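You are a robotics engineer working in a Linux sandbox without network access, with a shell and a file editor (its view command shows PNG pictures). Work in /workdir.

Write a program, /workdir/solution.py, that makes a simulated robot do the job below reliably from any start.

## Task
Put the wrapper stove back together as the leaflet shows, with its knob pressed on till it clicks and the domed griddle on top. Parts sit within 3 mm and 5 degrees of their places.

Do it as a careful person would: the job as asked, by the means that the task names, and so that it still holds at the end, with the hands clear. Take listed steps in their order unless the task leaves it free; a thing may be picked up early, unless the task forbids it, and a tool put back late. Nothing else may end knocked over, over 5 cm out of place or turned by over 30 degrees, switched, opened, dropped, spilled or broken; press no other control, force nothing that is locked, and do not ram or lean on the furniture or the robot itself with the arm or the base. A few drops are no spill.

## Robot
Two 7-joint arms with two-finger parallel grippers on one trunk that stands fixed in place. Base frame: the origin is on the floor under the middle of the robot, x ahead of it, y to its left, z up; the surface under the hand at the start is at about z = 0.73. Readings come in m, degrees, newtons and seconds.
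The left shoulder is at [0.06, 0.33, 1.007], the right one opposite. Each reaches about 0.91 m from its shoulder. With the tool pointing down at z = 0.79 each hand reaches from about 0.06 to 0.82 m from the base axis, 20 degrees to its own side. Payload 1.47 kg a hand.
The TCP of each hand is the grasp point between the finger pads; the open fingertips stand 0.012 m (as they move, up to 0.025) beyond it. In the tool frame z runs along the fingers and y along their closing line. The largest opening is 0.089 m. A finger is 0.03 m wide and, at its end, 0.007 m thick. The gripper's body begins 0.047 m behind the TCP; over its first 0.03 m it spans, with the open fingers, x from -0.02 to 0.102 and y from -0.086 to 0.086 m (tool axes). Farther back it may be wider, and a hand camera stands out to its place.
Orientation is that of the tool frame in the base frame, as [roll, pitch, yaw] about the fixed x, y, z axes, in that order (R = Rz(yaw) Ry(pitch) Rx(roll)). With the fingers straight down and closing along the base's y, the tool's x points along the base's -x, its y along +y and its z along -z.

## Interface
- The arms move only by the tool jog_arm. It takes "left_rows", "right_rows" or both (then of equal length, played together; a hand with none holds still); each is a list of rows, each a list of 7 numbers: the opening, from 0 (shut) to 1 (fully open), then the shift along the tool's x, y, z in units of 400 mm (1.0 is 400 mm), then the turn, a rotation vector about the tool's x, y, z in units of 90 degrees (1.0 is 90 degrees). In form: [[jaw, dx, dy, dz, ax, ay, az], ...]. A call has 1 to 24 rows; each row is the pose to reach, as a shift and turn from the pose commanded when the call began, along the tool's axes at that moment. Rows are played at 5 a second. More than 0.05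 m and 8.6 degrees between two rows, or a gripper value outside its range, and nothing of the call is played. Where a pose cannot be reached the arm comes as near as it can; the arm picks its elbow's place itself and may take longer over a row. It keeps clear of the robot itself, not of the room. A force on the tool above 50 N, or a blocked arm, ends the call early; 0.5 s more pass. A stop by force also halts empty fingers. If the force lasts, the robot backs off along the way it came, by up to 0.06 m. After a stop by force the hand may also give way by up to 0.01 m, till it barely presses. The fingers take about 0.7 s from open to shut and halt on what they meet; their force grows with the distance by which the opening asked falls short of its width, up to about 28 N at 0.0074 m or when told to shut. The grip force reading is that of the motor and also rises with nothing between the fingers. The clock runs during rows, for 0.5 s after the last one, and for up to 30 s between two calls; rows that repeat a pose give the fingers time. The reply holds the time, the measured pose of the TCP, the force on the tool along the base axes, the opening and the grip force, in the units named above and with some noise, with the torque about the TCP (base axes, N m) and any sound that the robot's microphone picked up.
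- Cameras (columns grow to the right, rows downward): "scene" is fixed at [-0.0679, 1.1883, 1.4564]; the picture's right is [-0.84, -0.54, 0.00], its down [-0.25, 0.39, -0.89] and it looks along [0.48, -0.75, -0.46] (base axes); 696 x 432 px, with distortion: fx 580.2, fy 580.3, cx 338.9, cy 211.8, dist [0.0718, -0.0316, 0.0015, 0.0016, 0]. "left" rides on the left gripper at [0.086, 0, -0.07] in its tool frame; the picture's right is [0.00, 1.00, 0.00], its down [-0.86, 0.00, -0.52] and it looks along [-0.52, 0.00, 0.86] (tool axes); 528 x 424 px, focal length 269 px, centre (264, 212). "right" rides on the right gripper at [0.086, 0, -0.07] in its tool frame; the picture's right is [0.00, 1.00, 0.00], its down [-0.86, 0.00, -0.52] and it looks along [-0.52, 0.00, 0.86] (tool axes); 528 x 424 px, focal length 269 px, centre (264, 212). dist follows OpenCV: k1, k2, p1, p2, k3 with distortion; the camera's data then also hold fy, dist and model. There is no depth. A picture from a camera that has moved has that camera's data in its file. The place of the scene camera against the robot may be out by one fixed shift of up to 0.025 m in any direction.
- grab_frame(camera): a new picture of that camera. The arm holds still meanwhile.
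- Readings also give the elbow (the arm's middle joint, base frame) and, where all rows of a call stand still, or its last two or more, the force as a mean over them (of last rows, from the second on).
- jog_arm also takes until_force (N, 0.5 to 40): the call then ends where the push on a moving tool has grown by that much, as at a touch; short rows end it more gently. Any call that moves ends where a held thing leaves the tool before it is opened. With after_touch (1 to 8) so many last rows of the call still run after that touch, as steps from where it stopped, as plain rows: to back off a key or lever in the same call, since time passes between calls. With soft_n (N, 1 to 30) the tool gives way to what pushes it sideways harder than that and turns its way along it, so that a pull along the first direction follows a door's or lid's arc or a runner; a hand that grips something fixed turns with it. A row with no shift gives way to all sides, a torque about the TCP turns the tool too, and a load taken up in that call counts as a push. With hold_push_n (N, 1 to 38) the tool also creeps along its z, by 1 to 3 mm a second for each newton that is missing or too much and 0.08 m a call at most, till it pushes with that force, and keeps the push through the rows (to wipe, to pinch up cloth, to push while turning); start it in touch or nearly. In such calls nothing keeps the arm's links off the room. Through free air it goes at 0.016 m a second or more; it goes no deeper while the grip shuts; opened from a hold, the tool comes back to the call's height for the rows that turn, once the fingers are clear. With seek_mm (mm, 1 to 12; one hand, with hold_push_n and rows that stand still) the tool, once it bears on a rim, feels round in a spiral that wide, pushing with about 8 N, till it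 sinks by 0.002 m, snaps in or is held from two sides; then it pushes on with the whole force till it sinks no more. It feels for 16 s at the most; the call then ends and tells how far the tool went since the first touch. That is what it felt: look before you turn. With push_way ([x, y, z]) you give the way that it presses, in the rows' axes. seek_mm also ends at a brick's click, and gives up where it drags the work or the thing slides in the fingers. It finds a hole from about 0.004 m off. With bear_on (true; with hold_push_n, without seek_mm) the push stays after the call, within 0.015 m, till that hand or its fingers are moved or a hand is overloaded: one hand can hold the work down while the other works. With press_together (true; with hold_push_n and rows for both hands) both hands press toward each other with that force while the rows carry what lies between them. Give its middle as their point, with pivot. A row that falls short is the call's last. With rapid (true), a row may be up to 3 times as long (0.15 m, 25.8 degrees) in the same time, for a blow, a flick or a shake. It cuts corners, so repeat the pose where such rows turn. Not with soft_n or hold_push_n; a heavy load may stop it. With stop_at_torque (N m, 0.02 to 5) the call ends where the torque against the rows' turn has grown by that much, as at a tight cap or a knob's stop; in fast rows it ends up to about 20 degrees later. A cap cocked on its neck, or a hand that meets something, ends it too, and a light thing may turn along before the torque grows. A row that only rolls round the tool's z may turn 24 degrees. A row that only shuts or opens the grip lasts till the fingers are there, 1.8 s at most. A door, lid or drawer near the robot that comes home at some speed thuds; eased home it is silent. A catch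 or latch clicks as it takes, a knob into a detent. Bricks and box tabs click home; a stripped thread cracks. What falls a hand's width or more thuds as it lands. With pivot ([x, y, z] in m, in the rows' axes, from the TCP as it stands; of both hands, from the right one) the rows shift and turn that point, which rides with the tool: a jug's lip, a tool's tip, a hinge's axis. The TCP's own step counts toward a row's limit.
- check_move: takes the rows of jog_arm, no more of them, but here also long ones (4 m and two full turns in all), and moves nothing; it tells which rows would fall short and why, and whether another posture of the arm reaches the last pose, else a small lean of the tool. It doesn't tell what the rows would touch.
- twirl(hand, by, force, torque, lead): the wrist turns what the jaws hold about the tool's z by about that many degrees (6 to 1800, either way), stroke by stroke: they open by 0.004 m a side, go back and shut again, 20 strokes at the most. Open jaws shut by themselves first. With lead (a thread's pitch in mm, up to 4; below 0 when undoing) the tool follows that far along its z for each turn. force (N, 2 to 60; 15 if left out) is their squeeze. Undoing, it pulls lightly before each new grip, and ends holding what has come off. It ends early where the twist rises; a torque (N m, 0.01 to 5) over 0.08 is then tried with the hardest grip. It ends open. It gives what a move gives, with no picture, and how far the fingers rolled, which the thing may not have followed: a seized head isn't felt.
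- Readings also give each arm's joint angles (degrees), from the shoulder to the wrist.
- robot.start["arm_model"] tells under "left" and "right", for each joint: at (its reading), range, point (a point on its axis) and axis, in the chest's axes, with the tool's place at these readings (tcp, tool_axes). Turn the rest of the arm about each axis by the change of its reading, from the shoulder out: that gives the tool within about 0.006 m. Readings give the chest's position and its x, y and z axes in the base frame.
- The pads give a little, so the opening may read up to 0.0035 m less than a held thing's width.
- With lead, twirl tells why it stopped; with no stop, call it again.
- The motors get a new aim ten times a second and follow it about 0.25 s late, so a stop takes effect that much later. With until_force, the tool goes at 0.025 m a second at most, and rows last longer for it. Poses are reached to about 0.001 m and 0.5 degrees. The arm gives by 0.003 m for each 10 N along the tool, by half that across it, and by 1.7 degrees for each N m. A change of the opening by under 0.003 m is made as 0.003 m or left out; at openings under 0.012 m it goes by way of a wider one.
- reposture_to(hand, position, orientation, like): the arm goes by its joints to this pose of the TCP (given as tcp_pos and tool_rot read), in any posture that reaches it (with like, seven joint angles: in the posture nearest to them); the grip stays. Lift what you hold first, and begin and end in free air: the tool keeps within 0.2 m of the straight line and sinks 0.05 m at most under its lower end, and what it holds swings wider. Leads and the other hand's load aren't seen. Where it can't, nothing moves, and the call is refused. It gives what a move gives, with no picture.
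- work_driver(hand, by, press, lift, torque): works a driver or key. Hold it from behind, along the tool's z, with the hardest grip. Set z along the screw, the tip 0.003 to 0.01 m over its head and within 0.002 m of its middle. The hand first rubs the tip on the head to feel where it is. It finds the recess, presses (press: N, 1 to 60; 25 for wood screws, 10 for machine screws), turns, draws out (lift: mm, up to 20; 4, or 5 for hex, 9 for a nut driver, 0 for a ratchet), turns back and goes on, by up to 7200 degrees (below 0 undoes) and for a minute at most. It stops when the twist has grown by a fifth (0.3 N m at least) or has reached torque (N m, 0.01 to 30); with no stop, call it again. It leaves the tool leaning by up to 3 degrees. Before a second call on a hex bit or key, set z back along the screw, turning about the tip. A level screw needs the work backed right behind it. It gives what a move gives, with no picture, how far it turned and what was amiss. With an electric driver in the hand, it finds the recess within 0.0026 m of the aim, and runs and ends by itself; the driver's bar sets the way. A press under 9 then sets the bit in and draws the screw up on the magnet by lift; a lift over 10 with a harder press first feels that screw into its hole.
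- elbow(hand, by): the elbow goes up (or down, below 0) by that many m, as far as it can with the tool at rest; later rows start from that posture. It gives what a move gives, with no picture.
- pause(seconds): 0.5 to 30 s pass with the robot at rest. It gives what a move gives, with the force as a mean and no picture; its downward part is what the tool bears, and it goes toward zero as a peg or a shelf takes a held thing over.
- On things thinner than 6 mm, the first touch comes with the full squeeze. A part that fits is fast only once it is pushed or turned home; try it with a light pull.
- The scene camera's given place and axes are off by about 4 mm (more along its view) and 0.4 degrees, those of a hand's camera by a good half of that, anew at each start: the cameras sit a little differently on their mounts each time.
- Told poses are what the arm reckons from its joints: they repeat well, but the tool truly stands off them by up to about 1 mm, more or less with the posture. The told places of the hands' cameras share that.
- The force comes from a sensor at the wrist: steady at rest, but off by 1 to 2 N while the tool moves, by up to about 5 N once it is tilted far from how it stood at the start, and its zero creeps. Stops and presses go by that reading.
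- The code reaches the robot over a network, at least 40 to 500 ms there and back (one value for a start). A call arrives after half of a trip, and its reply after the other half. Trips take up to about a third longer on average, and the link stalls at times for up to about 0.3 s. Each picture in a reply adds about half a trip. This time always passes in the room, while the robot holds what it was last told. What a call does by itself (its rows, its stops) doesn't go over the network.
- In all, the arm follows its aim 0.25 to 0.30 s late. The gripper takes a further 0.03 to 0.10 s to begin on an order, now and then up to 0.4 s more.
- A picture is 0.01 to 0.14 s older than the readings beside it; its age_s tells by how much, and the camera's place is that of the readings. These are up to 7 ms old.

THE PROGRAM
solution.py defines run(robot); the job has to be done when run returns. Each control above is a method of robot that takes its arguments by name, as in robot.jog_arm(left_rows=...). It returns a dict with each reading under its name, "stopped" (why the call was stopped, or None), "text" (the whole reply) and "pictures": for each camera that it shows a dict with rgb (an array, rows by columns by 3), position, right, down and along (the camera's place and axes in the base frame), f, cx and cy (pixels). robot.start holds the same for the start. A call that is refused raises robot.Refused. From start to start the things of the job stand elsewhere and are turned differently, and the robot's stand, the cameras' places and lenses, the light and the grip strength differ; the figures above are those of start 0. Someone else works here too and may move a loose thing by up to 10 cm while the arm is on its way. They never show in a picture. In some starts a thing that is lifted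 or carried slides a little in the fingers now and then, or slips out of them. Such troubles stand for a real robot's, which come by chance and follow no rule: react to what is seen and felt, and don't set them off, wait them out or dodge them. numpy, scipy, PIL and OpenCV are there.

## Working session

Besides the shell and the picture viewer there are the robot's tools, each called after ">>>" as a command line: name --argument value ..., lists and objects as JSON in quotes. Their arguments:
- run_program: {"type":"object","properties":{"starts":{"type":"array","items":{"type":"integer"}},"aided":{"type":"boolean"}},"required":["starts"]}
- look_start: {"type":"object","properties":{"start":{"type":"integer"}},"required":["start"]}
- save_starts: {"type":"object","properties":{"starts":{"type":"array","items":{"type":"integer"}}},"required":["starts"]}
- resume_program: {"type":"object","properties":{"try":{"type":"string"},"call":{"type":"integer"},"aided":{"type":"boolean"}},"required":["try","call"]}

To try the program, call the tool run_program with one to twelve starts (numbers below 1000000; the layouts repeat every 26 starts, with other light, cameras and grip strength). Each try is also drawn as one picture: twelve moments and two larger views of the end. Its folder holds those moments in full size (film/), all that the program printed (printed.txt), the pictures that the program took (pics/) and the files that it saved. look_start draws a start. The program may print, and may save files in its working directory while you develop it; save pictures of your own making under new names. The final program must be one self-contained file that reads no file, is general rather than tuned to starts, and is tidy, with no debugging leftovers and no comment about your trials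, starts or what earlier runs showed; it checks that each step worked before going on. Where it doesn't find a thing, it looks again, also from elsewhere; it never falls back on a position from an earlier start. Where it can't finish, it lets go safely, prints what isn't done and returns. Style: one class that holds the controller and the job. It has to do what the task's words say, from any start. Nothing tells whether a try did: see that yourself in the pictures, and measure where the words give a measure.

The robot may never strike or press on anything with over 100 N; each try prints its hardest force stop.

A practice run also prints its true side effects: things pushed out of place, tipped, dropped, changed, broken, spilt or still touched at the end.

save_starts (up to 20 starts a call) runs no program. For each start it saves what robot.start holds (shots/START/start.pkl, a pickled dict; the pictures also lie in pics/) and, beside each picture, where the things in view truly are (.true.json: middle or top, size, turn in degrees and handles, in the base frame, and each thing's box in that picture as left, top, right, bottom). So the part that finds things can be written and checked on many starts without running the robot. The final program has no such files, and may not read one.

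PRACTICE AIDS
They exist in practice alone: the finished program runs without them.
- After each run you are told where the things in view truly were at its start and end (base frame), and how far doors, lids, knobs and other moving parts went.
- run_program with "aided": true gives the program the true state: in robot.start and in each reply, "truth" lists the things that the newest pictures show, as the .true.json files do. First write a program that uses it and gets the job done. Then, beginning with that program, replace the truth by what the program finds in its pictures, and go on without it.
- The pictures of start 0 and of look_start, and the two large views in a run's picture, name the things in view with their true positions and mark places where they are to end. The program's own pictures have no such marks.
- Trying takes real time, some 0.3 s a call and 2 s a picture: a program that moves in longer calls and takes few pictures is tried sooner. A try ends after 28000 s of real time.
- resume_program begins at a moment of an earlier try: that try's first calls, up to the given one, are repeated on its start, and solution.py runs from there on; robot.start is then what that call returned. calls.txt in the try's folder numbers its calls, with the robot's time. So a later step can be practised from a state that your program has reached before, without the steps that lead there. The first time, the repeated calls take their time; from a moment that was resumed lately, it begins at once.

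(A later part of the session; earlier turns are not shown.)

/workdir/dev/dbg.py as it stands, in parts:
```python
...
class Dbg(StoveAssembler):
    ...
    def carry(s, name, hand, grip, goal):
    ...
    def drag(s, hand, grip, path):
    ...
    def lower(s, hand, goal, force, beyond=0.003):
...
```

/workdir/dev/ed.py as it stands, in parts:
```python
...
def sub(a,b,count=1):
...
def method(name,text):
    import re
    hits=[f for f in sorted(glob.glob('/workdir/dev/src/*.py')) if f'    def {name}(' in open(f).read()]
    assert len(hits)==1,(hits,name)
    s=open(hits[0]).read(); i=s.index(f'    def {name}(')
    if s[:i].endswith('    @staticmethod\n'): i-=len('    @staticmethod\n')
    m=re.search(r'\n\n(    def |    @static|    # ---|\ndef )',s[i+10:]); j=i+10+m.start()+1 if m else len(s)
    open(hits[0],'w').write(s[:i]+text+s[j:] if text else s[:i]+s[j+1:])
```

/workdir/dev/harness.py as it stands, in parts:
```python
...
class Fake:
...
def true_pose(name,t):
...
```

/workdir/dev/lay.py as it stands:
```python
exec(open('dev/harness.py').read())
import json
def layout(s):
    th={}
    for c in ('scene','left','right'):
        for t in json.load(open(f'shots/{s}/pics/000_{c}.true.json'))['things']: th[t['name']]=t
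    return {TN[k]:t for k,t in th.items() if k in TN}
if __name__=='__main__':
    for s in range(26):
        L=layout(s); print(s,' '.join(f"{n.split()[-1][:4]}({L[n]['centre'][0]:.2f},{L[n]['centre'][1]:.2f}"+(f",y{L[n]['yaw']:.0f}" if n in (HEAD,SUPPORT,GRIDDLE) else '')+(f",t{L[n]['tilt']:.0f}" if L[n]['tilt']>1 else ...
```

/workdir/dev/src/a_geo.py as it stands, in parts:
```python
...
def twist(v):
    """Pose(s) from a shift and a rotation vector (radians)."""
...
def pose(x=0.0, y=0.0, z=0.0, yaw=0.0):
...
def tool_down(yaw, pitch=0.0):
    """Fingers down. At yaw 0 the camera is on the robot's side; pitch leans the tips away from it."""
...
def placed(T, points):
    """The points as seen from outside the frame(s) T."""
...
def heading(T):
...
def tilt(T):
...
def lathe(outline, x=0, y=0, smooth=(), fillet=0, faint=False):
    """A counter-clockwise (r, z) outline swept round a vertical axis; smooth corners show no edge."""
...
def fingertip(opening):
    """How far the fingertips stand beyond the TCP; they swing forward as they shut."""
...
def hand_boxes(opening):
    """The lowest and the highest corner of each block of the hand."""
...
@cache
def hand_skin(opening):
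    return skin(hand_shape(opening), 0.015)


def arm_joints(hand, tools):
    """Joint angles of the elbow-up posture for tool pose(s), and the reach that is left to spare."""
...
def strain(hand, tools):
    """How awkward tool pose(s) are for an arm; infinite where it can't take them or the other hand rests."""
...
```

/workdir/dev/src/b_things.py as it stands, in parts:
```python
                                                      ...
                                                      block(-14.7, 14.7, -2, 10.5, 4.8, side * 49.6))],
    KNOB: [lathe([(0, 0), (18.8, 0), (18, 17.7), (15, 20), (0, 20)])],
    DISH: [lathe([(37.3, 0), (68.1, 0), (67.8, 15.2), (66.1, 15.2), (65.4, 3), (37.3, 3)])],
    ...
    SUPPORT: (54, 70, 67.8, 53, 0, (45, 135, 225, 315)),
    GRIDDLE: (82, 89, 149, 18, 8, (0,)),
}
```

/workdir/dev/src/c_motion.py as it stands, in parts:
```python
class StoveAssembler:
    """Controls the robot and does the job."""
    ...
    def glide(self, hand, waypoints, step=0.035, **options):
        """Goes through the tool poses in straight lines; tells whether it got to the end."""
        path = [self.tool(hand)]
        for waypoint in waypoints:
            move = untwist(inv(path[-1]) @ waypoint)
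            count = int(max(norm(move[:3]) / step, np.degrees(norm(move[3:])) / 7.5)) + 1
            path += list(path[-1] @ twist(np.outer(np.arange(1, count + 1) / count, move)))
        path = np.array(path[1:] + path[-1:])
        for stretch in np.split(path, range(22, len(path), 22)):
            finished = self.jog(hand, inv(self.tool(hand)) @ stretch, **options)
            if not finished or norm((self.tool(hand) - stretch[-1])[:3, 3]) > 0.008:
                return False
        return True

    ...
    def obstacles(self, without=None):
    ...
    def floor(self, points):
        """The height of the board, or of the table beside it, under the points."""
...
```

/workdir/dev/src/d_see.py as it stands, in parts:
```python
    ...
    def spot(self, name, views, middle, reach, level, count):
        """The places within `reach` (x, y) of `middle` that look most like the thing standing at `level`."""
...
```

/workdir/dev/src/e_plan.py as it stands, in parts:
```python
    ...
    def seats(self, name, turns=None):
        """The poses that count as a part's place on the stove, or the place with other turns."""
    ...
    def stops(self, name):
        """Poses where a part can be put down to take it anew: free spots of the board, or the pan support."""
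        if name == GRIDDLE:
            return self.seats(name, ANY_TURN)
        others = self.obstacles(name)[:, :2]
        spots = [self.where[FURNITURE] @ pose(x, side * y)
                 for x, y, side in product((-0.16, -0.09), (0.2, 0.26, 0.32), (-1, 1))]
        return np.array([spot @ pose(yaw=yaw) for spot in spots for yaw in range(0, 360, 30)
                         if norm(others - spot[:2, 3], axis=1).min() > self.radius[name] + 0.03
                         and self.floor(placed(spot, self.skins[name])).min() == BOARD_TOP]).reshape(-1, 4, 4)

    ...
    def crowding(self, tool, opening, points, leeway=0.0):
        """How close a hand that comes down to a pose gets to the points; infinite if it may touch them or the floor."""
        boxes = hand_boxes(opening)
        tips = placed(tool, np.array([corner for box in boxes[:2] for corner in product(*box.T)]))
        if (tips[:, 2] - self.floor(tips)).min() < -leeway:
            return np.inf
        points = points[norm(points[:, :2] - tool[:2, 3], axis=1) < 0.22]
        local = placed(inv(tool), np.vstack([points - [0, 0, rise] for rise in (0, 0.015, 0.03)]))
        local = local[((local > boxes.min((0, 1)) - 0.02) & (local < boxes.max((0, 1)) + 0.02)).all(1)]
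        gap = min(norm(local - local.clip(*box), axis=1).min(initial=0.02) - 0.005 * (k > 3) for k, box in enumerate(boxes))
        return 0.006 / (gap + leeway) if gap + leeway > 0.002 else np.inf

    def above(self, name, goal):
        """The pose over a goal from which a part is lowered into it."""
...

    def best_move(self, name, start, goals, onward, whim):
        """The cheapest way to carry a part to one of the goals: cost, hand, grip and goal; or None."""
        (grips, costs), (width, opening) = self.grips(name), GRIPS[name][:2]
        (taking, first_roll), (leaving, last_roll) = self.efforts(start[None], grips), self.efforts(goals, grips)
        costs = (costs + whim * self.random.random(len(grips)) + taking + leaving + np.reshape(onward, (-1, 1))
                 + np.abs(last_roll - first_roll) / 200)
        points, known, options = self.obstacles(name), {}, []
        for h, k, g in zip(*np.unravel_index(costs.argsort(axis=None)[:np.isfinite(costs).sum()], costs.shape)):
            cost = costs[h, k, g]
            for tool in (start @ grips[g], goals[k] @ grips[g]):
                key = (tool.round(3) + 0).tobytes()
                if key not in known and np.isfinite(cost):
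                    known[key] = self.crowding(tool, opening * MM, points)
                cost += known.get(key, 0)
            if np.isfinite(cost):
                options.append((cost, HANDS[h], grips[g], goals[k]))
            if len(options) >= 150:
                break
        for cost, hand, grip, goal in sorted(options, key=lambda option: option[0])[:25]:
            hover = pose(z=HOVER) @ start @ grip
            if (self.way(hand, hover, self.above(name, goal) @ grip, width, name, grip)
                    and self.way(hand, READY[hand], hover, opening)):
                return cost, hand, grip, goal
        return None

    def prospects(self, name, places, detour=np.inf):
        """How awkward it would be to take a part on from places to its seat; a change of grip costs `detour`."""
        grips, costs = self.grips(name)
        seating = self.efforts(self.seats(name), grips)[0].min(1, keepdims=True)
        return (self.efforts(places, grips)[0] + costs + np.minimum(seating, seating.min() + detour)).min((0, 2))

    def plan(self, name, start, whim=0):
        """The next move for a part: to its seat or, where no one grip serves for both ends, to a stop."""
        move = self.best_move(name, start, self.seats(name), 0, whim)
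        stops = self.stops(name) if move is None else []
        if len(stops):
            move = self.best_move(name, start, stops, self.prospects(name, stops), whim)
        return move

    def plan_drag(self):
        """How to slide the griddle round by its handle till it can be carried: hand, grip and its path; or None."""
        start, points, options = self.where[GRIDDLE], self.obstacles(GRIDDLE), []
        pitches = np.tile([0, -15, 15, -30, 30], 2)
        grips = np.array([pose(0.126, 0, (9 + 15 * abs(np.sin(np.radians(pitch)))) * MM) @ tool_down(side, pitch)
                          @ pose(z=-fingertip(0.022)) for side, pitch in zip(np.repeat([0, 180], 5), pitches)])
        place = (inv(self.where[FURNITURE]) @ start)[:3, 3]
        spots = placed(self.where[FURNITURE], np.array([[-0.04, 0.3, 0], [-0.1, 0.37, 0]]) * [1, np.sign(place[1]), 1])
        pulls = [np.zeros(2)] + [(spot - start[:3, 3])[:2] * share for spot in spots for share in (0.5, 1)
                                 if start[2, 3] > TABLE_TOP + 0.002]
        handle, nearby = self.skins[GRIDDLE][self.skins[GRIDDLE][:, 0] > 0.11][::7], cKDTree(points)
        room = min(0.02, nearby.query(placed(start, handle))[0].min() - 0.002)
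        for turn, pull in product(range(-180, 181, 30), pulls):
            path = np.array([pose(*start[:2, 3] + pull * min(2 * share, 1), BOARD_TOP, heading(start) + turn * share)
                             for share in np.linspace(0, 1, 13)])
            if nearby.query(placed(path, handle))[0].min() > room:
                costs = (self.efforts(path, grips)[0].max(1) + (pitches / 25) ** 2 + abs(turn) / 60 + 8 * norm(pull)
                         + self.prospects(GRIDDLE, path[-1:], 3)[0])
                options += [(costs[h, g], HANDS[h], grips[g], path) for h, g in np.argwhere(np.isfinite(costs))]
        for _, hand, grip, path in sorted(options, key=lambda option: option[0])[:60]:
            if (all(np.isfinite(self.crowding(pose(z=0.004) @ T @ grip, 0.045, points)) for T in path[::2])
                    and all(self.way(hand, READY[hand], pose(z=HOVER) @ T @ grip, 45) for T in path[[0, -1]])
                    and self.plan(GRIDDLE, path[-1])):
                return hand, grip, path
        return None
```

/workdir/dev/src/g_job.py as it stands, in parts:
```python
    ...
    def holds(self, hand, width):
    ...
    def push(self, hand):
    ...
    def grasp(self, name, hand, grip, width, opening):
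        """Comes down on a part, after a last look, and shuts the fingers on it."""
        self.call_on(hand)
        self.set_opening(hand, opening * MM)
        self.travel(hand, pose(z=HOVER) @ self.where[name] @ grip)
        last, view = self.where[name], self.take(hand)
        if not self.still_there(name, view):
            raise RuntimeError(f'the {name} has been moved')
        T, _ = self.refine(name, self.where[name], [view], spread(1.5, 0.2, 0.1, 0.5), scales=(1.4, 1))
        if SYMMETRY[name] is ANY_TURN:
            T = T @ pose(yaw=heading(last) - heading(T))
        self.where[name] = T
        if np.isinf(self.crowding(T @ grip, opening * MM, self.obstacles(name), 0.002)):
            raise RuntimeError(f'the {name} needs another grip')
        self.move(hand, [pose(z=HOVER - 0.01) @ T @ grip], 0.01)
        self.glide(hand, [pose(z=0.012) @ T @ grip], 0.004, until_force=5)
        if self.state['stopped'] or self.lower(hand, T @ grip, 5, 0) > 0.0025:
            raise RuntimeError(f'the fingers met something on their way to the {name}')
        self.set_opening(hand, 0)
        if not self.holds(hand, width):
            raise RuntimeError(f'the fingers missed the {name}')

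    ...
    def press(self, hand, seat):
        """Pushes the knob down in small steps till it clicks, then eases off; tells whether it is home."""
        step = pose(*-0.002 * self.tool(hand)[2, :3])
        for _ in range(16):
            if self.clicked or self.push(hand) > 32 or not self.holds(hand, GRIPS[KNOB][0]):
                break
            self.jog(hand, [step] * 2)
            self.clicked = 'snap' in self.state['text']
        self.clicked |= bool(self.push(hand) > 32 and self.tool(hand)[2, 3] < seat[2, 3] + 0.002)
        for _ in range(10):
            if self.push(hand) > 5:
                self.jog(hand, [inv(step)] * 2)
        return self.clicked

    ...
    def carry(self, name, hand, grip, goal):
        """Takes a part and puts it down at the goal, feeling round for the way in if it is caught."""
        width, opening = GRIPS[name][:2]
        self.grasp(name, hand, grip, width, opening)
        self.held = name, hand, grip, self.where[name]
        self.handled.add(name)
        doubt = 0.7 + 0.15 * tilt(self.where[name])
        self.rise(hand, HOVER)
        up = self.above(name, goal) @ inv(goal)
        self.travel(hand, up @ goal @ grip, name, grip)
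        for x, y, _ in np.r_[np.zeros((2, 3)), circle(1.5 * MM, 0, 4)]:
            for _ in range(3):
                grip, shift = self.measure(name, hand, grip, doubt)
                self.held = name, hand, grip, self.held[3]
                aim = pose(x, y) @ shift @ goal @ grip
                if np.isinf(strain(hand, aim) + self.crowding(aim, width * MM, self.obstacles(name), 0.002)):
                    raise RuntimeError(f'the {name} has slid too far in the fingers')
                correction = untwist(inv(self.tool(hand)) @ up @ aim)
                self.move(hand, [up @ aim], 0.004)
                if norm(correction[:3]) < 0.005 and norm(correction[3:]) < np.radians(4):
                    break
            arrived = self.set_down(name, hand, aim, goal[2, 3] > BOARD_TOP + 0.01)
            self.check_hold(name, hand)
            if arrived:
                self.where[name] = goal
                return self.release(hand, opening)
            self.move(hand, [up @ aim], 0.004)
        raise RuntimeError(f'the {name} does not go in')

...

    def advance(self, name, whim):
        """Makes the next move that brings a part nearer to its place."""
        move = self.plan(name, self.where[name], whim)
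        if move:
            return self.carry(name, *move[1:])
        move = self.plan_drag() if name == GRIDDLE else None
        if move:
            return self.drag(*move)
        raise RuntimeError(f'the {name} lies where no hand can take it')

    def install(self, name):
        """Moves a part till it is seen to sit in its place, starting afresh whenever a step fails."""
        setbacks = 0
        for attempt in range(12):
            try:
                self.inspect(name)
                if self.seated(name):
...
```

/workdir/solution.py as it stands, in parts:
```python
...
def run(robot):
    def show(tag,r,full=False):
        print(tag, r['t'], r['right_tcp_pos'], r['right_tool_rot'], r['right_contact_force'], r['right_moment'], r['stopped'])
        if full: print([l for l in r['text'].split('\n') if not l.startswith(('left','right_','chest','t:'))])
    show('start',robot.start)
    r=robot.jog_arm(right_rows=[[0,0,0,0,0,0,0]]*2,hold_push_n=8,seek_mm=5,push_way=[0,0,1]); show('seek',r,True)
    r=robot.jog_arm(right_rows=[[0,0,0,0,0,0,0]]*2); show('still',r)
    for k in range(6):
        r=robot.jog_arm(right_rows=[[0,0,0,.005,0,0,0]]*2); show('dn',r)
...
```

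>>> resume_program --try "023_start24" --call 46

```text
start 24: the program ran to its end; ended at 174 s after 15 calls; force stops 0; side effects: none; picture: runs/024_start24/film.png
truly, at the start (base frame, m): drip dish middle [0.505, 0.144, 0.746], turned -90.0 degrees; burner head middle [0.458, -0.271, 0.761], turned 79.0 degrees; brass flame ring middle [0.645, -0.282, 0.743], turned 64.0 degrees; burner cap middle [0.535, -0.298, 0.746], turned 66.0 degrees; red wind guard middle [0.497, 0.309, 0.756], turned -90.0 degrees; pan support middle [0.751, 0.284, 0.777], turned -9.0 degrees; domed wrapper griddle middle [0.603, -0.495, 0.752], turned -158.0 degrees; gas knob middle [0.435, -0.146, 0.748], turned -66.0 degrees; stove body middle [0.628, -0.063, 0.788], turned -90.0 degrees; white prep board middle [0.595, -0.063, 0.734], turned -90.0 degrees
truly, at the end (base frame, m): drip dish middle [0.505, 0.144, 0.746], turned -90.0 degrees; burner head middle [0.458, -0.271, 0.761], turned 79.0 degrees; brass flame ring middle [0.645, -0.282, 0.743], turned 64.0 degrees; burner cap middle [0.535, -0.298, 0.746], turned 66.0 degrees; red wind guard middle [0.497, 0.309, 0.756], turned -90.0 degrees; pan support middle [0.751, 0.284, 0.777], turned -9.0 degrees; domed wrapper griddle middle [0.603, -0.495, 0.752], turned -158.0 degrees; gas knob middle [0.54, -0.141, 0.816], turned -67.0 degrees; stove body middle [0.628, -0.063, 0.788], turned -90.0 degrees; white prep board middle [0.595, -0.063, 0.734], turned -90.0 degrees; stove leaflet middle [0.925, -0.096, 0.863], turned -93.0 degrees
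start 144.4 [0.5424, -0.141, 0.8462] [-179.9, -0.1, 150.1] [-0.7, 0.0, 0.1] [-0.02, 0.0, 0.01] stopped in row 3 (right hand): the force on the tool changed by as much as was asked; the commanded pose now lies on the row's line, as far along as the tool got
seek 153.5 [0.5413, -0.1416, 0.8369] [178.9, 0.4, 150.5] [1.0, 0.6, 0.6] [-0.04, -0.03, 0.0] stopped in row 2 (right hand): it sank and bears again, or is held from two sides; the commanded pose is now the measured one
["right joints allow a turn about the tool's z of: [340.0, -50.0]", 'the right tool went since the first touch: [-0.0011, -0.0006, 0.0004]', 'stopped in row 2 (right hand): it sank and bears again, or is held from two sides; the commanded pose is now the measured one']
still 154.8 [0.5412, -0.1416, 0.8369] [178.9, 0.4, 150.5] [0.9, 1.0, 0.7] [-0.01, -0.04, 0.0] None
dn 156.1 [0.5414, -0.1416, 0.8367] [179.0, 0.4, 150.5] [-0.3, 0.4, 3.6] [-0.06, 0.06, 0.0] None
dn 157.4 [0.5416, -0.1417, 0.8365] [178.9, 0.5, 150.5] [-0.5, 0.6, 6.5] [-0.09, 0.06, 0.0] None
dn 158.7 [0.5418, -0.1416, 0.8364] [178.9, 0.5, 150.5] [-2.5, -0.1, 10.2] [-0.09, 0.1, 0.01] None
dn 159.9 [0.5421, -0.1414, 0.8361] [178.8, 0.5, 150.5] [-4.2, -0.8, 13.6] [-0.09, 0.14, 0.01] None
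dn 161.2 [0.5422, -0.1413, 0.836] [178.8, 0.5, 150.5] [-5.6, -1.6, 15.8] [-0.06, 0.15, 0.01] None
dn 162.5 [0.542, -0.1414, 0.8345] [178.9, 0.6, 150.6] [-6.8, -2.3, 17.9] [-0.12, 0.16, 0.07] None
up 163.8 [0.542, -0.1414, 0.8344] [178.9, 0.5, 150.6] [-4.8, -1.5, 14.4] [-0.1, 0.19, 0.07] None
up 165.1 [0.542, -0.1414, 0.8344] [178.9, 0.5, 150.6] [-2.9, -0.6, 10.7] [-0.07, 0.12, 0.05] None
up 166.4 [0.542, -0.1414, 0.8344] [178.9, 0.5, 150.6] [-1.2, 0.1, 7.0] [-0.06, 0.06, 0.05] None
up 167.7 [0.542, -0.1414, 0.8344] [178.9, 0.5, 150.6] [0.6, 0.9, 3.3] [-0.04, 0.0, 0.04] None
open 169.6 [0.5411, -0.142, 0.8333] [179.1, 0.4, 150.6] [-0.2, 0.0, -0.3] [0.0, -0.04, 0.01] None
rise 171.9 [0.5407, -0.1422, 0.8779] [179.1, 0.4, 150.6] [-0.1, 0.1, -0.3] [-0.02, -0.02, 0.01] None
["right joints allow a turn about the tool's z of: [340.0, -50.0]"]
still 173.5 [0.5406, -0.1422, 0.8777] [179.1, 0.4, 150.6] [-0.2, 0.0, -0.2] [0.0, -0.04, 0.01] None
```

```bash
cd /workdir && sed -i -e '/hold_push_n/d' -e "/show('still',r)/d" -e "s/show('start',robot.start)/show('start',robot.start,True)/" solution.py && cat >> solution.py <<'E'
    r=robot.jog_arm(right_rows=[[.65,0,0,0,0,0,0]]*4); show('still',r)
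E
```

```text
(no output)
```

>>> resume_program --try "023_start24" --call 47

```text
start 24: the program ran to its end; ended at 182 s after 13 calls; force stops 0; side effects: none; picture: runs/025_start24/film.png
truly, at the start (base frame, m): drip dish middle [0.505, 0.144, 0.746], turned -90.0 degrees; burner head middle [0.458, -0.271, 0.761], turned 79.0 degrees; brass flame ring middle [0.645, -0.282, 0.743], turned 64.0 degrees; burner cap middle [0.535, -0.298, 0.746], turned 66.0 degrees; red wind guard middle [0.497, 0.309, 0.756], turned -90.0 degrees; pan support middle [0.751, 0.284, 0.777], turned -9.0 degrees; domed wrapper griddle middle [0.603, -0.495, 0.752], turned -158.0 degrees; gas knob middle [0.435, -0.146, 0.748], turned -66.0 degrees; stove body middle [0.628, -0.063, 0.788], turned -90.0 degrees; white prep board middle [0.595, -0.063, 0.734], turned -90.0 degrees
truly, at the end (base frame, m): drip dish middle [0.505, 0.144, 0.746], turned -90.0 degrees; burner head middle [0.458, -0.272, 0.761], turned 79.0 degrees; brass flame ring middle [0.645, -0.282, 0.743], turned 64.0 degrees; burner cap middle [0.535, -0.298, 0.746], turned 66.0 degrees; red wind guard middle [0.497, 0.309, 0.756], turned -90.0 degrees; pan support middle [0.751, 0.284, 0.777], turned -9.0 degrees; domed wrapper griddle middle [0.603, -0.495, 0.752], turned -158.0 degrees; gas knob middle [0.54, -0.142, 0.816], turned -72.0 degrees; stove body middle [0.628, -0.064, 0.788], turned -90.0 degrees; white prep board middle [0.595, -0.063, 0.734], turned -90.0 degrees; stove leaflet middle [0.925, -0.096, 0.863], turned -93.0 degrees
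start 162.7 [0.5415, -0.1419, 0.8361] [179.0, 0.1, 150.7] [2.1, 13.4, 5.7] [0.21, 0.01, 0.0] None
["right joints allow a turn about the tool's z of: [340.0, -50.0]", 'the right tool went since the first touch: [-0.0007, -0.0011, -0.0003]']
dn 164.0 [0.5417, -0.142, 0.8359] [179.0, 0.0, 150.8] [0.8, 12.7, 8.7] [0.23, 0.04, 0.0] None
dn 165.2 [0.5419, -0.1421, 0.8357] [178.9, 0.0, 150.8] [-0.4, 12.2, 10.9] [0.26, 0.06, 0.0] None
dn 166.5 [0.5419, -0.1423, 0.8356] [178.9, 0.1, 150.7] [-1.4, 10.6, 14.1] [0.22, 0.05, 0.01] None
dn 167.9 [0.5422, -0.1425, 0.8351] [178.7, 0.3, 150.7] [-1.2, 10.8, 16.1] [0.22, 0.01, 0.01] None
dn 169.2 [0.5429, -0.1428, 0.8344] [178.7, 0.3, 150.8] [-2.0, 10.3, 17.8] [0.24, 0.04, 0.03] None
dn 170.4 [0.5434, -0.1424, 0.8325] [178.8, 0.4, 150.7] [-2.2, 9.8, 18.4] [0.2, 0.05, 0.04] None
up 171.7 [0.5434, -0.1424, 0.8325] [178.8, 0.3, 150.7] [0.1, 10.4, 14.5] [0.09, 0.04, 0.04] None
up 173.0 [0.5435, -0.1425, 0.8325] [178.9, 0.3, 150.7] [3.1, 11.9, 9.8] [0.14, 0.02, 0.03] None
up 174.3 [0.5435, -0.1425, 0.8325] [178.9, 0.3, 150.7] [4.1, 11.8, 6.9] [0.19, -0.01, 0.03] None
up 175.6 [0.5435, -0.1426, 0.8325] [178.9, 0.3, 150.7] [5.7, 12.6, 3.6] [0.22, -0.11, 0.03] None
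open 177.9 [0.5436, -0.1424, 0.8325] [178.9, 0.3, 150.7] [-0.2, -0.3, -0.2] [0.04, -0.03, 0.01] None
rise 180.2 [0.5398, -0.1532, 0.8713] [179.8, -0.1, 150.2] [-0.1, -0.2, -0.1] [0.02, -0.02, 0.0] None
["right joints allow a turn about the tool's z of: [340.0, -50.0]"]
still 181.9 [0.5397, -0.1533, 0.8711] [179.8, -0.2, 150.2] [-0.1, -0.1, -0.3] [0.01, -0.02, 0.0] None
```

```bash
cd /workdir && cat > solution.py <<'E'
import numpy as np
def run(robot):
    def show(tag,r,full=False):
        print(tag, r['t'], r['right_tcp_pos'], r['right_tool_rot'], r['right_contact_force'], r['right_moment'], r['stopped'])
        if full: print([l for l in r['text'].split('\n') if not l.startswith(('left','right_','chest','t:'))])
    show('start',robot.start)
    r=robot.jog_arm(right_rows=[[0,0,0,0,0,0,0]]*8,soft_n=1); show('soft',r,True)
    for k in range(6):
        r=robot.jog_arm(right_rows=[[0,0,0,.005,0,0,0]]*2); show('dn',r)
    r=robot.jog_arm(right_rows=[[0,0,0,-.02,0,0,0]]*2); show('up',r)
    r=robot.jog_arm(right_rows=[[.65,0,0,0,0,0,0]]*4); show('open',r)
    r=robot.jog_arm(right_rows=[[.65,0,0,-.045/.4*min(k,6)/6,0,0,0] for k in range(1,8)]); show('rise',r,True)
E
```

```text
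(no output)
```

>>> resume_program --try "023_start24" --call 47

```text
start 24: the program ran to its end; ended at 179 s after 10 calls; force stops 0; side effects: none; picture: runs/026_start24/film.png
truly, at the start (base frame, m): drip dish middle [0.505, 0.144, 0.746], turned -90.0 degrees; burner head middle [0.458, -0.271, 0.761], turned 79.0 degrees; brass flame ring middle [0.645, -0.282, 0.743], turned 64.0 degrees; burner cap middle [0.535, -0.298, 0.746], turned 66.0 degrees; red wind guard middle [0.497, 0.309, 0.756], turned -90.0 degrees; pan support middle [0.751, 0.284, 0.777], turned -9.0 degrees; domed wrapper griddle middle [0.603, -0.495, 0.752], turned -158.0 degrees; gas knob middle [0.435, -0.146, 0.748], turned -66.0 degrees; stove body middle [0.628, -0.063, 0.788], turned -90.0 degrees; white prep board middle [0.595, -0.063, 0.734], turned -90.0 degrees
truly, at the end (base frame, m): drip dish middle [0.505, 0.144, 0.746], turned -90.0 degrees; burner head middle [0.458, -0.272, 0.761], turned 79.0 degrees; brass flame ring middle [0.645, -0.282, 0.743], turned 64.0 degrees; burner cap middle [0.535, -0.298, 0.746], turned 66.0 degrees; red wind guard middle [0.497, 0.309, 0.756], turned -90.0 degrees; pan support middle [0.751, 0.284, 0.777], turned -9.0 degrees; domed wrapper griddle middle [0.603, -0.495, 0.752], turned -158.0 degrees; gas knob middle [0.54, -0.142, 0.816], turned -72.0 degrees; stove body middle [0.628, -0.064, 0.788], turned -90.0 degrees; white prep board middle [0.595, -0.063, 0.734], turned -90.0 degrees; stove leaflet middle [0.925, -0.096, 0.863], turned -93.0 degrees
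start 162.7 [0.5415, -0.1419, 0.8361] [179.0, 0.1, 150.7] [2.1, 13.4, 5.7] [0.21, 0.01, 0.0] None
soft 165.2 [0.5416, -0.142, 0.8361] [179.0, 0.0, 150.7] [2.0, 13.2, 5.7] [0.22, -0.01, 0.0] None
["right joints allow a turn about the tool's z of: [340.0, -50.0]"]
dn 166.5 [0.5417, -0.1421, 0.8359] [179.0, 0.0, 150.8] [0.6, 12.6, 8.7] [0.24, 0.02, 0.0] None
dn 167.9 [0.5418, -0.1422, 0.8358] [178.9, 0.1, 150.7] [0.2, 11.4, 10.7] [0.22, 0.04, -0.01] None
dn 169.2 [0.542, -0.1423, 0.8356] [178.9, 0.1, 150.7] [-1.3, 10.5, 14.1] [0.23, 0.06, 0.01] None
dn 170.4 [0.5423, -0.1427, 0.8347] [178.8, 0.2, 150.7] [-2.3, 9.7, 16.2] [0.23, 0.04, 0.01] None
dn 171.7 [0.5429, -0.143, 0.8341] [178.7, 0.3, 150.7] [-1.8, 10.3, 17.6] [0.23, 0.06, 0.02] None
dn 173.0 [0.5432, -0.1428, 0.8325] [178.7, 0.4, 150.8] [-2.1, 9.9, 18.6] [0.18, 0.07, 0.05] None
up 174.3 [0.5432, -0.1429, 0.8325] [178.8, 0.3, 150.7] [5.7, 12.5, 3.7] [0.22, -0.11, 0.02] None
open 176.6 [0.5433, -0.1427, 0.8325] [178.9, 0.3, 150.7] [0.0, 0.0, 0.0] [-0.01, -0.01, 0.01] None
rise 178.9 [0.5398, -0.1532, 0.8712] [179.8, -0.1, 150.2] [0.0, -0.1, -0.3] [0.01, -0.02, 0.01] None
["right joints allow a turn about the tool's z of: [340.0, -50.0]"]
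```

```bash
cd /workdir && rm -rf dev/src_023 && cp -r dev/src dev/src_023 && cat > /tmp/e.py <<'E'
import sys; sys.path.insert(0,'dev')
from ed import *
# --- efforts on tools
method('efforts','''    @staticmethod
    def efforts(tools):
        """How awkward it is for each hand to come down to tool poses; and the wrist's roll there."""
        slant = 5 * np.abs(tools[..., 2, 1])
        return (np.array([strain(hand, tools) + strain(hand, pose(z=HOVER) @ tools) + slant for hand in HANDS]),
                np.array([arm_joints(hand, tools)[0][..., 6] for hand in HANDS]))
''')
method('best_move','''    def best_move(self, name, start, goals, grips, costs):
        """The cheapest way to carry a part to a goal: hand, grip and goal; or None.

        `goals` and `costs` have a row for each goal and either one column or one for each grip.
        """
        (width, opening), goals = GRIPS[name][:2], np.broadcast_to(goals, (len(goals), *grips.shape))
        (taking, first_roll), (leaving, last_roll) = self.efforts(start @ grips[None]), self.efforts(goals @ grips)
        costs = costs + taking + leaving + np.abs(last_roll - first_roll) / 200
        points, known, options = self.obstacles(name), {}, []
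        for h, k, g in zip(*np.unravel_index(costs.argsort(axis=None)[:np.isfinite(costs).sum()], costs.shape)):
            cost = costs[h, k, g]
            for tool in (start @ grips[g], goals[k, g] @ grips[g]):
                key = (tool.round(3) + 0).tobytes()
                if key not in known and np.isfinite(cost):
                    known[key] = self.crowding(tool, opening * MM, points)
                cost += known.get(key, 0)
            if np.isfinite(cost):
                options.append((cost, HANDS[h], grips[g], goals[k, g]))
            if len(options) >= 150:
                break
        for _, hand, grip, goal in sorted(options, key=lambda option: option[0])[:25]:
            hover = pose(z=HOVER) @ start @ grip
            if (self.way(hand, hover, self.above(name, goal) @ grip, width, name, grip)
                    and self.way(hand, READY[hand], hover, opening)):
                return hand, grip, goal
        return None
''')
method('prospects','''    def prospects(self, name, places, detour=np.inf):
        """How awkward it would be to take a part on from places to its seat; a change of grip costs `detour`."""
        grips, costs = self.grips(name)
        seating = self.efforts(self.seats(name)[:, None] @ grips)[0].min(1, keepdims=True)
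        costs = costs + np.minimum(seating, seating.min() + detour)
        return (self.efforts(places[:, None] @ grips)[0] + costs).min((0, 2))
''')
method('plan','''    def plan(self, name, start, whim=0):
        """The next move for a part: to its seat or, where no one grip serves for both ends, to a stop."""
        grips, costs = self.grips(name)
        costs = costs + whim * self.random.random(len(grips))
        move = self.best_move(name, start, self.seats(name)[:, None], grips, costs)
        stops = self.stops(name) if move is None else []
        if len(stops):
            move = self.best_move(name, start, stops[:, None], grips, costs + self.prospects(name, stops)[:, None])
        return move

    def plan_turn(self, name, lean, whim):
        """The move that turns a small part about the fingers' closing line till it leans by `lean` on a free spot."""
        start, points, width = self.where[name], self.skins[name], GRIPS[name][0] * MM
        ways = np.array(list(product(ANY_TURN, range(-180, 180, 10), (-8, 0, 8), (4, 9))))
        waist = pose(z=WAISTS[name] * MM)
        grips = np.array([waist @ tool_down(yaw, pitch) @ pose(shift * MM, 0, depth * MM - fingertip(width))
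                          for yaw, pitch, shift, depth in ways])
        costs = np.abs(ways[:, 2]) / 20 - ways[:, 3] / 10 + whim * self.random.random(len(ways))
        tools = start @ grips
        usable = (np.abs(tools[:, 2, 1]) < 0.2) & (hand_bottom(tools, width) > self.floor(start[None, :3, 3]) + MM)
        local = placed(inv(grips[usable]), points)
        usable[usable] = ~np.any([((local > low) & (local < high)).all(-1).any(-1)
                                  for low, high in hand_boxes(width + 4 * MM)], axis=0)
        moves = []
        for side in (-1, 1):
            leant = twist([0, 0, 0, 0, np.radians(side * lean), 0])
            leant[2, 3] = -placed(leant, points[norm(points[:, :2], axis=1) < self.foot[name] + MM])[:, 2].min()
            rests = leant @ twist(np.outer(-np.radians(ways[:, 0]), np.eye(6)[5]))
            clear = np.flatnonzero(usable & (hand_bottom(rests @ grips, width) > 0.003))
            moves += [(rests[g], grips[g], costs[g] + 2 + (tools[g] + rests[g] @ grips[g])[2, 2]) for g in clear]
        stops = self.stops(name)
        if not (moves and len(stops)):
            return None
        rests, grips, costs = map(np.array, zip(*moves))
        return self.best_move(name, start, stops[:, None] @ rests, grips, costs)
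''')
sub('''self.efforts(path, grips)[0].max(1) + (pitches / 25) ** 2 + abs(turn) / 60 + 8 * norm(pull)
                         + self.prospects''','''self.efforts(path[:, None] @ grips)[0].max(1) + (pitches / 25) ** 2 + abs(turn) / 60
                         + 8 * norm(pull) + self.prospects''')
sub('''@cache
def hand_skin(opening):''','''def hand_bottom(tools, opening):
    """The height of the hand's lowest point at tool pose(s)."""
    corners = np.array([corner for box in hand_boxes(opening) for corner in product(*box.T)])
    return (tools[..., 2, :3] @ corners.T).min(-1) + tools[..., 2, 3]


@cache
def hand_skin(opening):''')
sub('''        tips = placed(tool, np.array([corner for box in boxes[:2] for corner in product(*box.T)]))
        if (tips[:, 2] - self.floor(tips)).min() < -leeway:
''','''        corners = placed(tool, np.array([corner for box in boxes for corner in product(*box.T)]))
        if (corners[:, 2] - self.floor(corners)).min() < -leeway:
''')
sub('''    GRIDDLE: (82, 89, 149, 18, 8, (0,)),
}
''','''    GRIDDLE: (82, 89, 149, 18, 8, (0,)),
}

# The parts that can be turned over in the fingers, and the height (mm) at which they are held for it.
WAISTS = {KNOB: 9, HEAD: 40, RING: 5.5, CAP: 6}
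''')
sub('''                 for x, y, side in product((-0.16, -0.09), (0.2, 0.26, 0.32), (-1, 1))]
''','''                 for x, y, side in product((-0.16, -0.09), (0.2, 0.26, 0.32), (-1, 1))]
        spots += [self.where[FURNITURE] @ pose(-0.18, y) for y in np.arange(-0.36, 0.37, 0.06) if name in WAISTS]
''')
method('advance','''    def advance(self, name, whim):
        """Makes the next move that brings a part nearer to its place.

        A part that lies on its top is laid on its side; from there it is leant so far that it drops onto its foot.
        """
        lean = tilt(self.where[name])
        move = self.plan(name, self.where[name], whim) if lean < 60 else None
        if not move and name in WAISTS and lean > 30:
            move = self.plan_turn(name, 88 if lean > 140 else 25, whim)
        if move:
            return self.carry(name, *move)
        move = self.plan_drag() if name == GRIDDLE else None
        if move:
            return self.drag(*move)
        raise RuntimeError(f'the {name} lies where no hand can take it')
''')
sub("T = T @ pose(yaw=heading(last) - heading(T))","T = T @ pose(yaw=heading(inv(T) @ last))")
sub("doubt = 0.7 + 0.15 * tilt(self.where[name])","doubt = 0.7 + 0.15 * min(tilt(self.where[name]), 35)")
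# --- glide
sub('''        for stretch in np.split(path, range(22, len(path), 22)):
            finished = self.jog(hand, inv(self.tool(hand)) @ stretch, **options)
            if not finished or norm((self.tool(hand) - stretch[-1])[:3, 3]) > 0.008:
''','''        rows = 11 if self.held and step > 0.01 else 22
        for stretch in np.split(path, range(rows, len(path) - 1, rows)):
            finished = self.jog(hand, inv(self.tool(hand)) @ stretch, **options)
            if not finished or norm((self.tool(hand) - stretch[-1])[:3, 3]) > 0.012:
''')
sub('''        """Goes through the tool poses in straight lines; tells whether it got to the end."""
''','''        """Goes through the tool poses in straight lines; tells whether it got to the end.

        A load bends the arm and with it the way, so a loaded hand takes its bearings more often.
        """
''')
method('feel_in','''    def ease(self, hand):
        """Gives way to the force on a hand till little is left of it."""
        for _ in range(10):
            force = self.state[hand + '_contact_force'] @ self.tool(hand)[:3, :3]
            if norm(force) > 5:
                self.jog(hand, [pose(*0.3 * MM * force)] * 2)

    def feel_in(self, name, hand, aim, beyond):
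        """Lowers a held part to a tool pose on the stove; tells whether it got there.

        A part that is held round its middle and gets caught is pushed a little harder and then feels for the way in.
        """
        def caught():
            return self.holds(hand, GRIPS[name][0]) and self.tool(hand)[2, 3] > aim[2, 3] + 0.0035

        self.lower(hand, aim, 3, beyond)
        if caught() and GRIPS[name][2] == 0:
            self.lower(hand, aim, 7, beyond)
        if caught() and GRIPS[name][2] == 0:
            self.jog(hand, [np.eye(4)] * 2, hold_push_n=8, seek_mm=5, push_way=(-self.tool(hand)[2, :3]).tolist())
            self.ease(hand)
        return not caught()
''')
sub('''        for _ in range(10):
            if self.push(hand) > 5:
                self.jog(hand, [inv(step)] * 2)
''','''        self.ease(hand)
''')
sub("KNOB: [lathe([(0, 0), (18.8, 0), (18, 17.7), (15, 20), (0, 20)])],","KNOB: [lathe([(0, 14), (4.1, 14), (4.1, 2.2), (6.3, 0), (18.8, 0), (18, 17.7), (15, 20), (0, 20)])],")
E
python3 /tmp/e.py; grep -n "self.foot = \|outline\[:, 0\].min()" dev/src/*.py; cat dev/t7.py | head -40; grep -h press runs/023_start*/log.txt | cut -c1-200
```

```text
dev/src/c_motion.py:13:        self.foot = {name: MODELS[name][0]['outline'][:, 0].max() for name in ORDER}
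dev/src/d_see.py:162:        face = (r <= radii.max()) & (r >= outline[:, 0].min() - MM)
exec(open('dev/lay.py').read().replace("__name__=='__main__'","0"))
import sys
rng=np.random.default_rng(1); moved=float(sys.argv[1]); which=[ORDER[int(c)] for c in sys.argv[2]]
def desc(a,T,m):
    c,h,g,goal=m; p=T@g; q=goal@g
    return f"{h[0]} c{c:.1f} yaw{heading(p):.0f}>{heading(q):.0f} pitch{180-tilt(q):.0f} goal{goal[:3,3].round(2)}"
for s in (range(26) if len(sys.argv)<4 else map(int,sys.argv[3].split(','))):
    L=layout(s); a=StoveAssembler(Fake(s))
    c=L[STOVE]['centre'] if STOVE in L else [.678,-.113,0]
    a.where[STOVE]=a.where[FURNITURE]=pose(c[0]+.01,c[1],BOARD_TOP)
    for n in ORDER:
        T=true_pose(n,L[n]); T[2,3]=BOARD_TOP; a.where[n]=T
    out=[]
    for n in ORDER:
        if n in which:
            if moved:
                O=a.obstacles(n)
                for _ in range(200):
                    ang=rng.uniform(0,7); T=pose(*rng.uniform(.03,moved)*np.array([np.cos(ang),np.sin(ang)]))@a.where[n]
                    P=placed(T,a.skins[n][::7])
                    from scipy.spatial import cKDTree
                    if a.floor(T[None,:3,3])[0]==BOARD_TOP and cKDTree(O[:,:2]).query(P[:,:2])[0].min()>.008: a.where[n]=T; break
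            t0=time.time(); txt=[]
            for k in range(5):
                T=a.where[n]; m=a.plan(n,T)
                if m is None and n==GRIDDLE:
                    w=a.plan_drag()
                    if w: a.where[n]=w[2][-1]; txt.append(f'DRAG {w[0][0]} {heading(inv(T)@w[2][-1]):.0f} {norm((w[2][-1]-T)[:2,3])*1e3:.0f}mm pitch{180-tilt(w[1]):.0f}'); continue
                if m is None: txt.append(f'NONE!!!! {T[:2,3]} {heading(T):.0f} S{a.where[STOVE][:2,3]}'); break
                txt.append(desc(a,T,m)); a.where[n]=m[3]
                if min(norm(m[3]-Z) for Z in a.seats(n))<1e-6: break
            if any('NONE' in x for x in txt) or len(txt)>3 or (len(txt)>1 and n!=GRIDDLE) or time.time()-t0>15 or os.environ.get('V'): print(s,n,f'{time.time()-t0:.1f}s',' | '.join(txt),flush=True)
        a.where[n]=a.seats(n)[0]
[57 t149 p12]   press True 2.3:0 1.3:2 1.3:4 1.2:8 1.1:11 1.0:14 -0.0:16 -1.7:17 -3.7:17* -3.7:15 -3.7:11 -3.7:7 -3.7:4 [-0.7, 1.6, 3.6]
[59 t153 p12]   press True 3.3:-0 1.2:0 0.9:3 0.8:6 0.8:9 0.7:12 0.7:16 0.6:18 -1.0:20* -1.0:17 -1.0:14 -1.0:10 -1.0:7 -1.0:4 [-1.2, 0.4, 3.5]
[55 t155 p12]   press True 2.8:0 1.7:3 1.6:7 1.5:11 1.3:15 -0.0:14* -0.0:15 -0.0:9 -0.0:6 -0.0:2 [-1.8, -1.7, 1.7]
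[57 t160 p12]   press True 3.2:-0 1.7:1 1.7:4 1.6:8 1.6:12 1.5:14 1.4:18 0.1:20* 0.0:17 0.0:13 0.1:10 0.1:6 0.1:2 [0.4, -1.8, 2.3]
[57 t176 p12]   press True 2.1:9 1.9:11 1.7:14 1.2:16 0.2:18 -1.4:18* -1.4:14 -1.4:10 -1.4:7 -1.4:4 [5.4, 12.6, 3.6]
[59 t170 p12]   press True 2.3:0 1.3:2 1.2:4 1.1:6 1.1:10 1.0:13 0.9:16 -0.2:18* -0.2:16 -0.2:12 -0.2:9 -0.2:6 -0.2:3 [-0.2, 0.0, 2.8]
[59 t159 p12]   press True 1.9:-0 1.4:3 1.3:6 1.3:10 1.2:14 1.0:18 0.1:22* 0.1:18 0.0:14 0.0:9 0.0:5 0.0:1 [0.2, 0.0, 0.7]
[57 t142 p12]   press True 3.2:-0 1.0:-0 0.9:2 0.8:6 0.8:9 0.7:12 0.7:16 -0.7:18 -2.7:18* -2.7:14 -2.7:11 -2.7:7 -2.7:3 [0.5, 0.1, 3.2]
[60 t150 p12]   press True 2.8:-0 1.0:0 0.9:3 0.8:6 0.8:9 0.7:13 0.6:16 0.5:19 -2.3:18* -2.4:14 -2.4:10 -2.3:7 -2.3:4 [0.7, 0.1, 3.7]
[77 t181 p17]   press True 2.5:0 1.2:2 1.2:6 1.1:9 1.1:11 1.0:14 -0.0:16 -0.1:19 -1.0:20* -1.1:20 -1.1:15 -1.1:12 -1.1:10 -1.1:6 -1.1:1 [1.6, 0.7, 0.6]
[60 t152 p12]   press True 2.3:-0 1.6:2 1.5:4 1.4:8 1.4:11 1.3:15 1.1:17 -0.8:18 -2.6:19* -2.6:16 -2.6:12 -2.6:9 -2.6:3 [0.2, 0.3, 3.2]
```

```bash
cd /workdir && python3 - <<'E'
import sys; sys.path.insert(0,'dev')
from ed import *
sub("KNOB: [lathe([(0, 14), (4.1, 14), (4.1, 2.2), (6.3, 0), (18.8, 0), (18, 17.7), (15, 20), (0, 20)])],","KNOB: [lathe([(0, 11), (4.1, 11), (4.1, 2.2), (6.3, 0), (18.8, 0), (18, 17.7), (15, 20), (0, 20)], smooth=(1,))],")
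E
sed -i -e 's/c,h,g,goal=m/h,g,goal=m; c=0/' -e 's/m\[3\]/m[2]/g' dev/t7.py
cat > dev/t12.py <<'E'
exec(open('dev/lay.py').read().replace("__name__=='__main__'","0"))
import sys
rng=np.random.default_rng(int(sys.argv[3]) if len(sys.argv)>3 else 1); which=[ORDER[int(c)] for c in sys.argv[1]]
def pit(T): return -np.degrees(np.arctan2(T[2,0],-T[2,2]))
def desc(T,m):
    h,g,goal=m; p=T@g; q=goal@g
    return f"{h[0]} y{heading(p):.0f}>{heading(q):.0f} p{pit(p):.0f}>{pit(q):.0f} {(goal[:2,3]*100).round()}"
class Done(Exception): pass
for s in eval(sys.argv[2]):
    L=layout(s); a=StoveAssembler(Fake(s))
    c=L[STOVE]['centre'] if STOVE in L else [.678,-.113,0]
    a.where[STOVE]=a.where[FURNITURE]=pose(c[0]+.01,c[1],BOARD_TOP)
    for n in ORDER:
        T=true_pose(n,L[n]); T[2,3]=BOARD_TOP; a.where[n]=T
    for n in ORDER:
        if n in which:
            O=cKDTree(a.obstacles(n)[:,:2]); lean=rng.choice([90,180]) if n in(KNOB,CAP) else 90
            for _ in range(200):
                ang=rng.uniform(0,7); T=pose(*a.where[n][:2,3]+rng.uniform(0,.07)*np.array([np.cos(ang),np.sin(ang)]),0,rng.uniform(0,360))@twist([0,0,0,0,np.radians(lean),0])@pose(yaw=rng.choice([-122,122]))
                P=placed(T,a.skins[n]); T[2,3]=a.floor(T[None,:3,3])[0]-P[:,2].min()
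                if O.query(P[:,:2])[0].min()>.002: a.where[n]=T; break
            t0=time.time(); txt=[f'lean {lean}']
            def carry(n,h,g,goal):
                txt.append(desc(a.where[n],(h,g,goal))); a.where[n]=goal
                if goal[2,3]>.79: raise Done
                if tilt(goal)<40: a.where[n]=pose(*goal[:2,3],BOARD_TOP,heading(goal))
            a.carry=carry
            try:
                for k in range(5): a.advance(n,0)
            except Done: pass
            except RuntimeError as e: txt.append(f'NONE!!!! {a.where[n][:3,3].round(3)} gap {O.query(placed(a.where[n],a.skins[n])[:,:2])[0].min():.3f}')
            if os.environ.get('V') or 'NONE' in txt[-1]: print(s,n,f'{time.time()-t0:.1f}s',' | '.join(txt),flush=True)
        a.where[n]=a.seats(n)[0]
E
(ulimit -v 2500000; V=1 timeout 500 python3 dev/t12.py 0234 'range(6)')
```

```text
0 knob 0.9s lean 90 | NONE!!!! [0.5 0.1 0.8] gap 0.014
0 burner head 2.6s lean 90 | r y118>150 p20>-45 [ 55. -22.] | r y-152>-0 p8>8 [64.  4.]
0 brass ring 2.2s lean 90 | r y-89>-30 p-50>15 [ 55. -22.] | r y-167>-150 p-8>-8 [64.  4.]
0 burner cap 3.7s lean 180 | NONE!!!! [ 0.5 -0.3  0.8] gap 0.107
1 knob 1.8s lean 90 | r y-107>-90 p-0>-65 [ 51. -35.] | r y118>135 p0>0 [ 59. -19.]
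1 burner head 1.1s lean 90 | NONE!!!! [ 0.6 -0.3  0.8] gap 0.004
1 brass ring 2.8s lean 90 | r y-122>-90 p-0>-65 [ 60. -31.] | r y133>150 p0>0 [ 69. -11.]
1 burner cap 2.8s lean 180 | NONE!!!! [ 0.5 -0.4  0.8] gap 0.138
2 knob 0.9s lean 180 | NONE!!!! [ 0.4 -0.2  0.8] gap 0.028
2 burner head 2.3s lean 90 | l y-129>-90 p-10>55 [43. 14.] | l y32>-0 p0>0 [59. -6.]
2 brass ring 2.6s lean 90 | r y94>60 p-30>35 [ 43. -38.] | r y148>180 p0>0 [59. -6.]
2 burner cap 5.6s lean 180 | r y-87>0 p-70>22 [41.  6.] | l y-180>-150 p-2>-65 [41. -6.] | r y-2>-15 p0>0 [59. -6.]
3 knob 0.9s lean 90 | NONE!!!! [ 0.5 -0.1  0.8] gap 0.019
3 burner head 1.9s lean 90 | r y52>150 p20>-45 [ 55. -22.] | r y-152>-0 p8>8 [64.  4.]
3 brass ring 1.8s lean 90 | r y101>60 p-30>35 [ 55. -16.] | r y-137>-135 p-8>-8 [64.  4.]
3 burner cap 2.0s lean 90 | r y167>150 p-0>-65 [46. 10.] | l y2>15 p8>8 [64.  4.]
4 knob 2.2s lean 90 | r y-28>-90 p-0>-65 [ 48. -31.] | r y-178>-165 p0>0 [ 54. -19.]
4 burner head 1.8s lean 90 | r y119>150 p-10>-75 [48.  9.] | r y-167>-15 p0>0 [ 64. -11.]
4 brass ring 2.3s lean 90 | r y-86>-120 p-0>-65 [ 55. -31.] | r y122>135 p0>0 [ 64. -11.]
4 burner cap 3.0s lean 90 | r y-43>-90 p-0>-65 [ 55. -31.] | r y43>60 p0>0 [ 64. -11.]
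5 knob 4.5s lean 180 | r y74>150 p20>-72 [41.  8.] | r y-30>-0 p-48>15 [41.  2.] | r y-0>-30 p0>0 [ 49. -24.]
5 burner head 1.7s lean 90 | r y-164>-0 p-10>55 [43.  4.] | r y-148>90 p0>0 [ 59. -16.]
5 brass ring 1.6s lean 90 | r y-92>-90 p-0>-65 [ 50. -36.] | r y133>150 p0>0 [ 59. -16.]
5 burner cap 1.6s lean 90 | r y95>180 p40>-25 [43.  4.] | r y-152>180 p0>0 [ 59. -16.]
```

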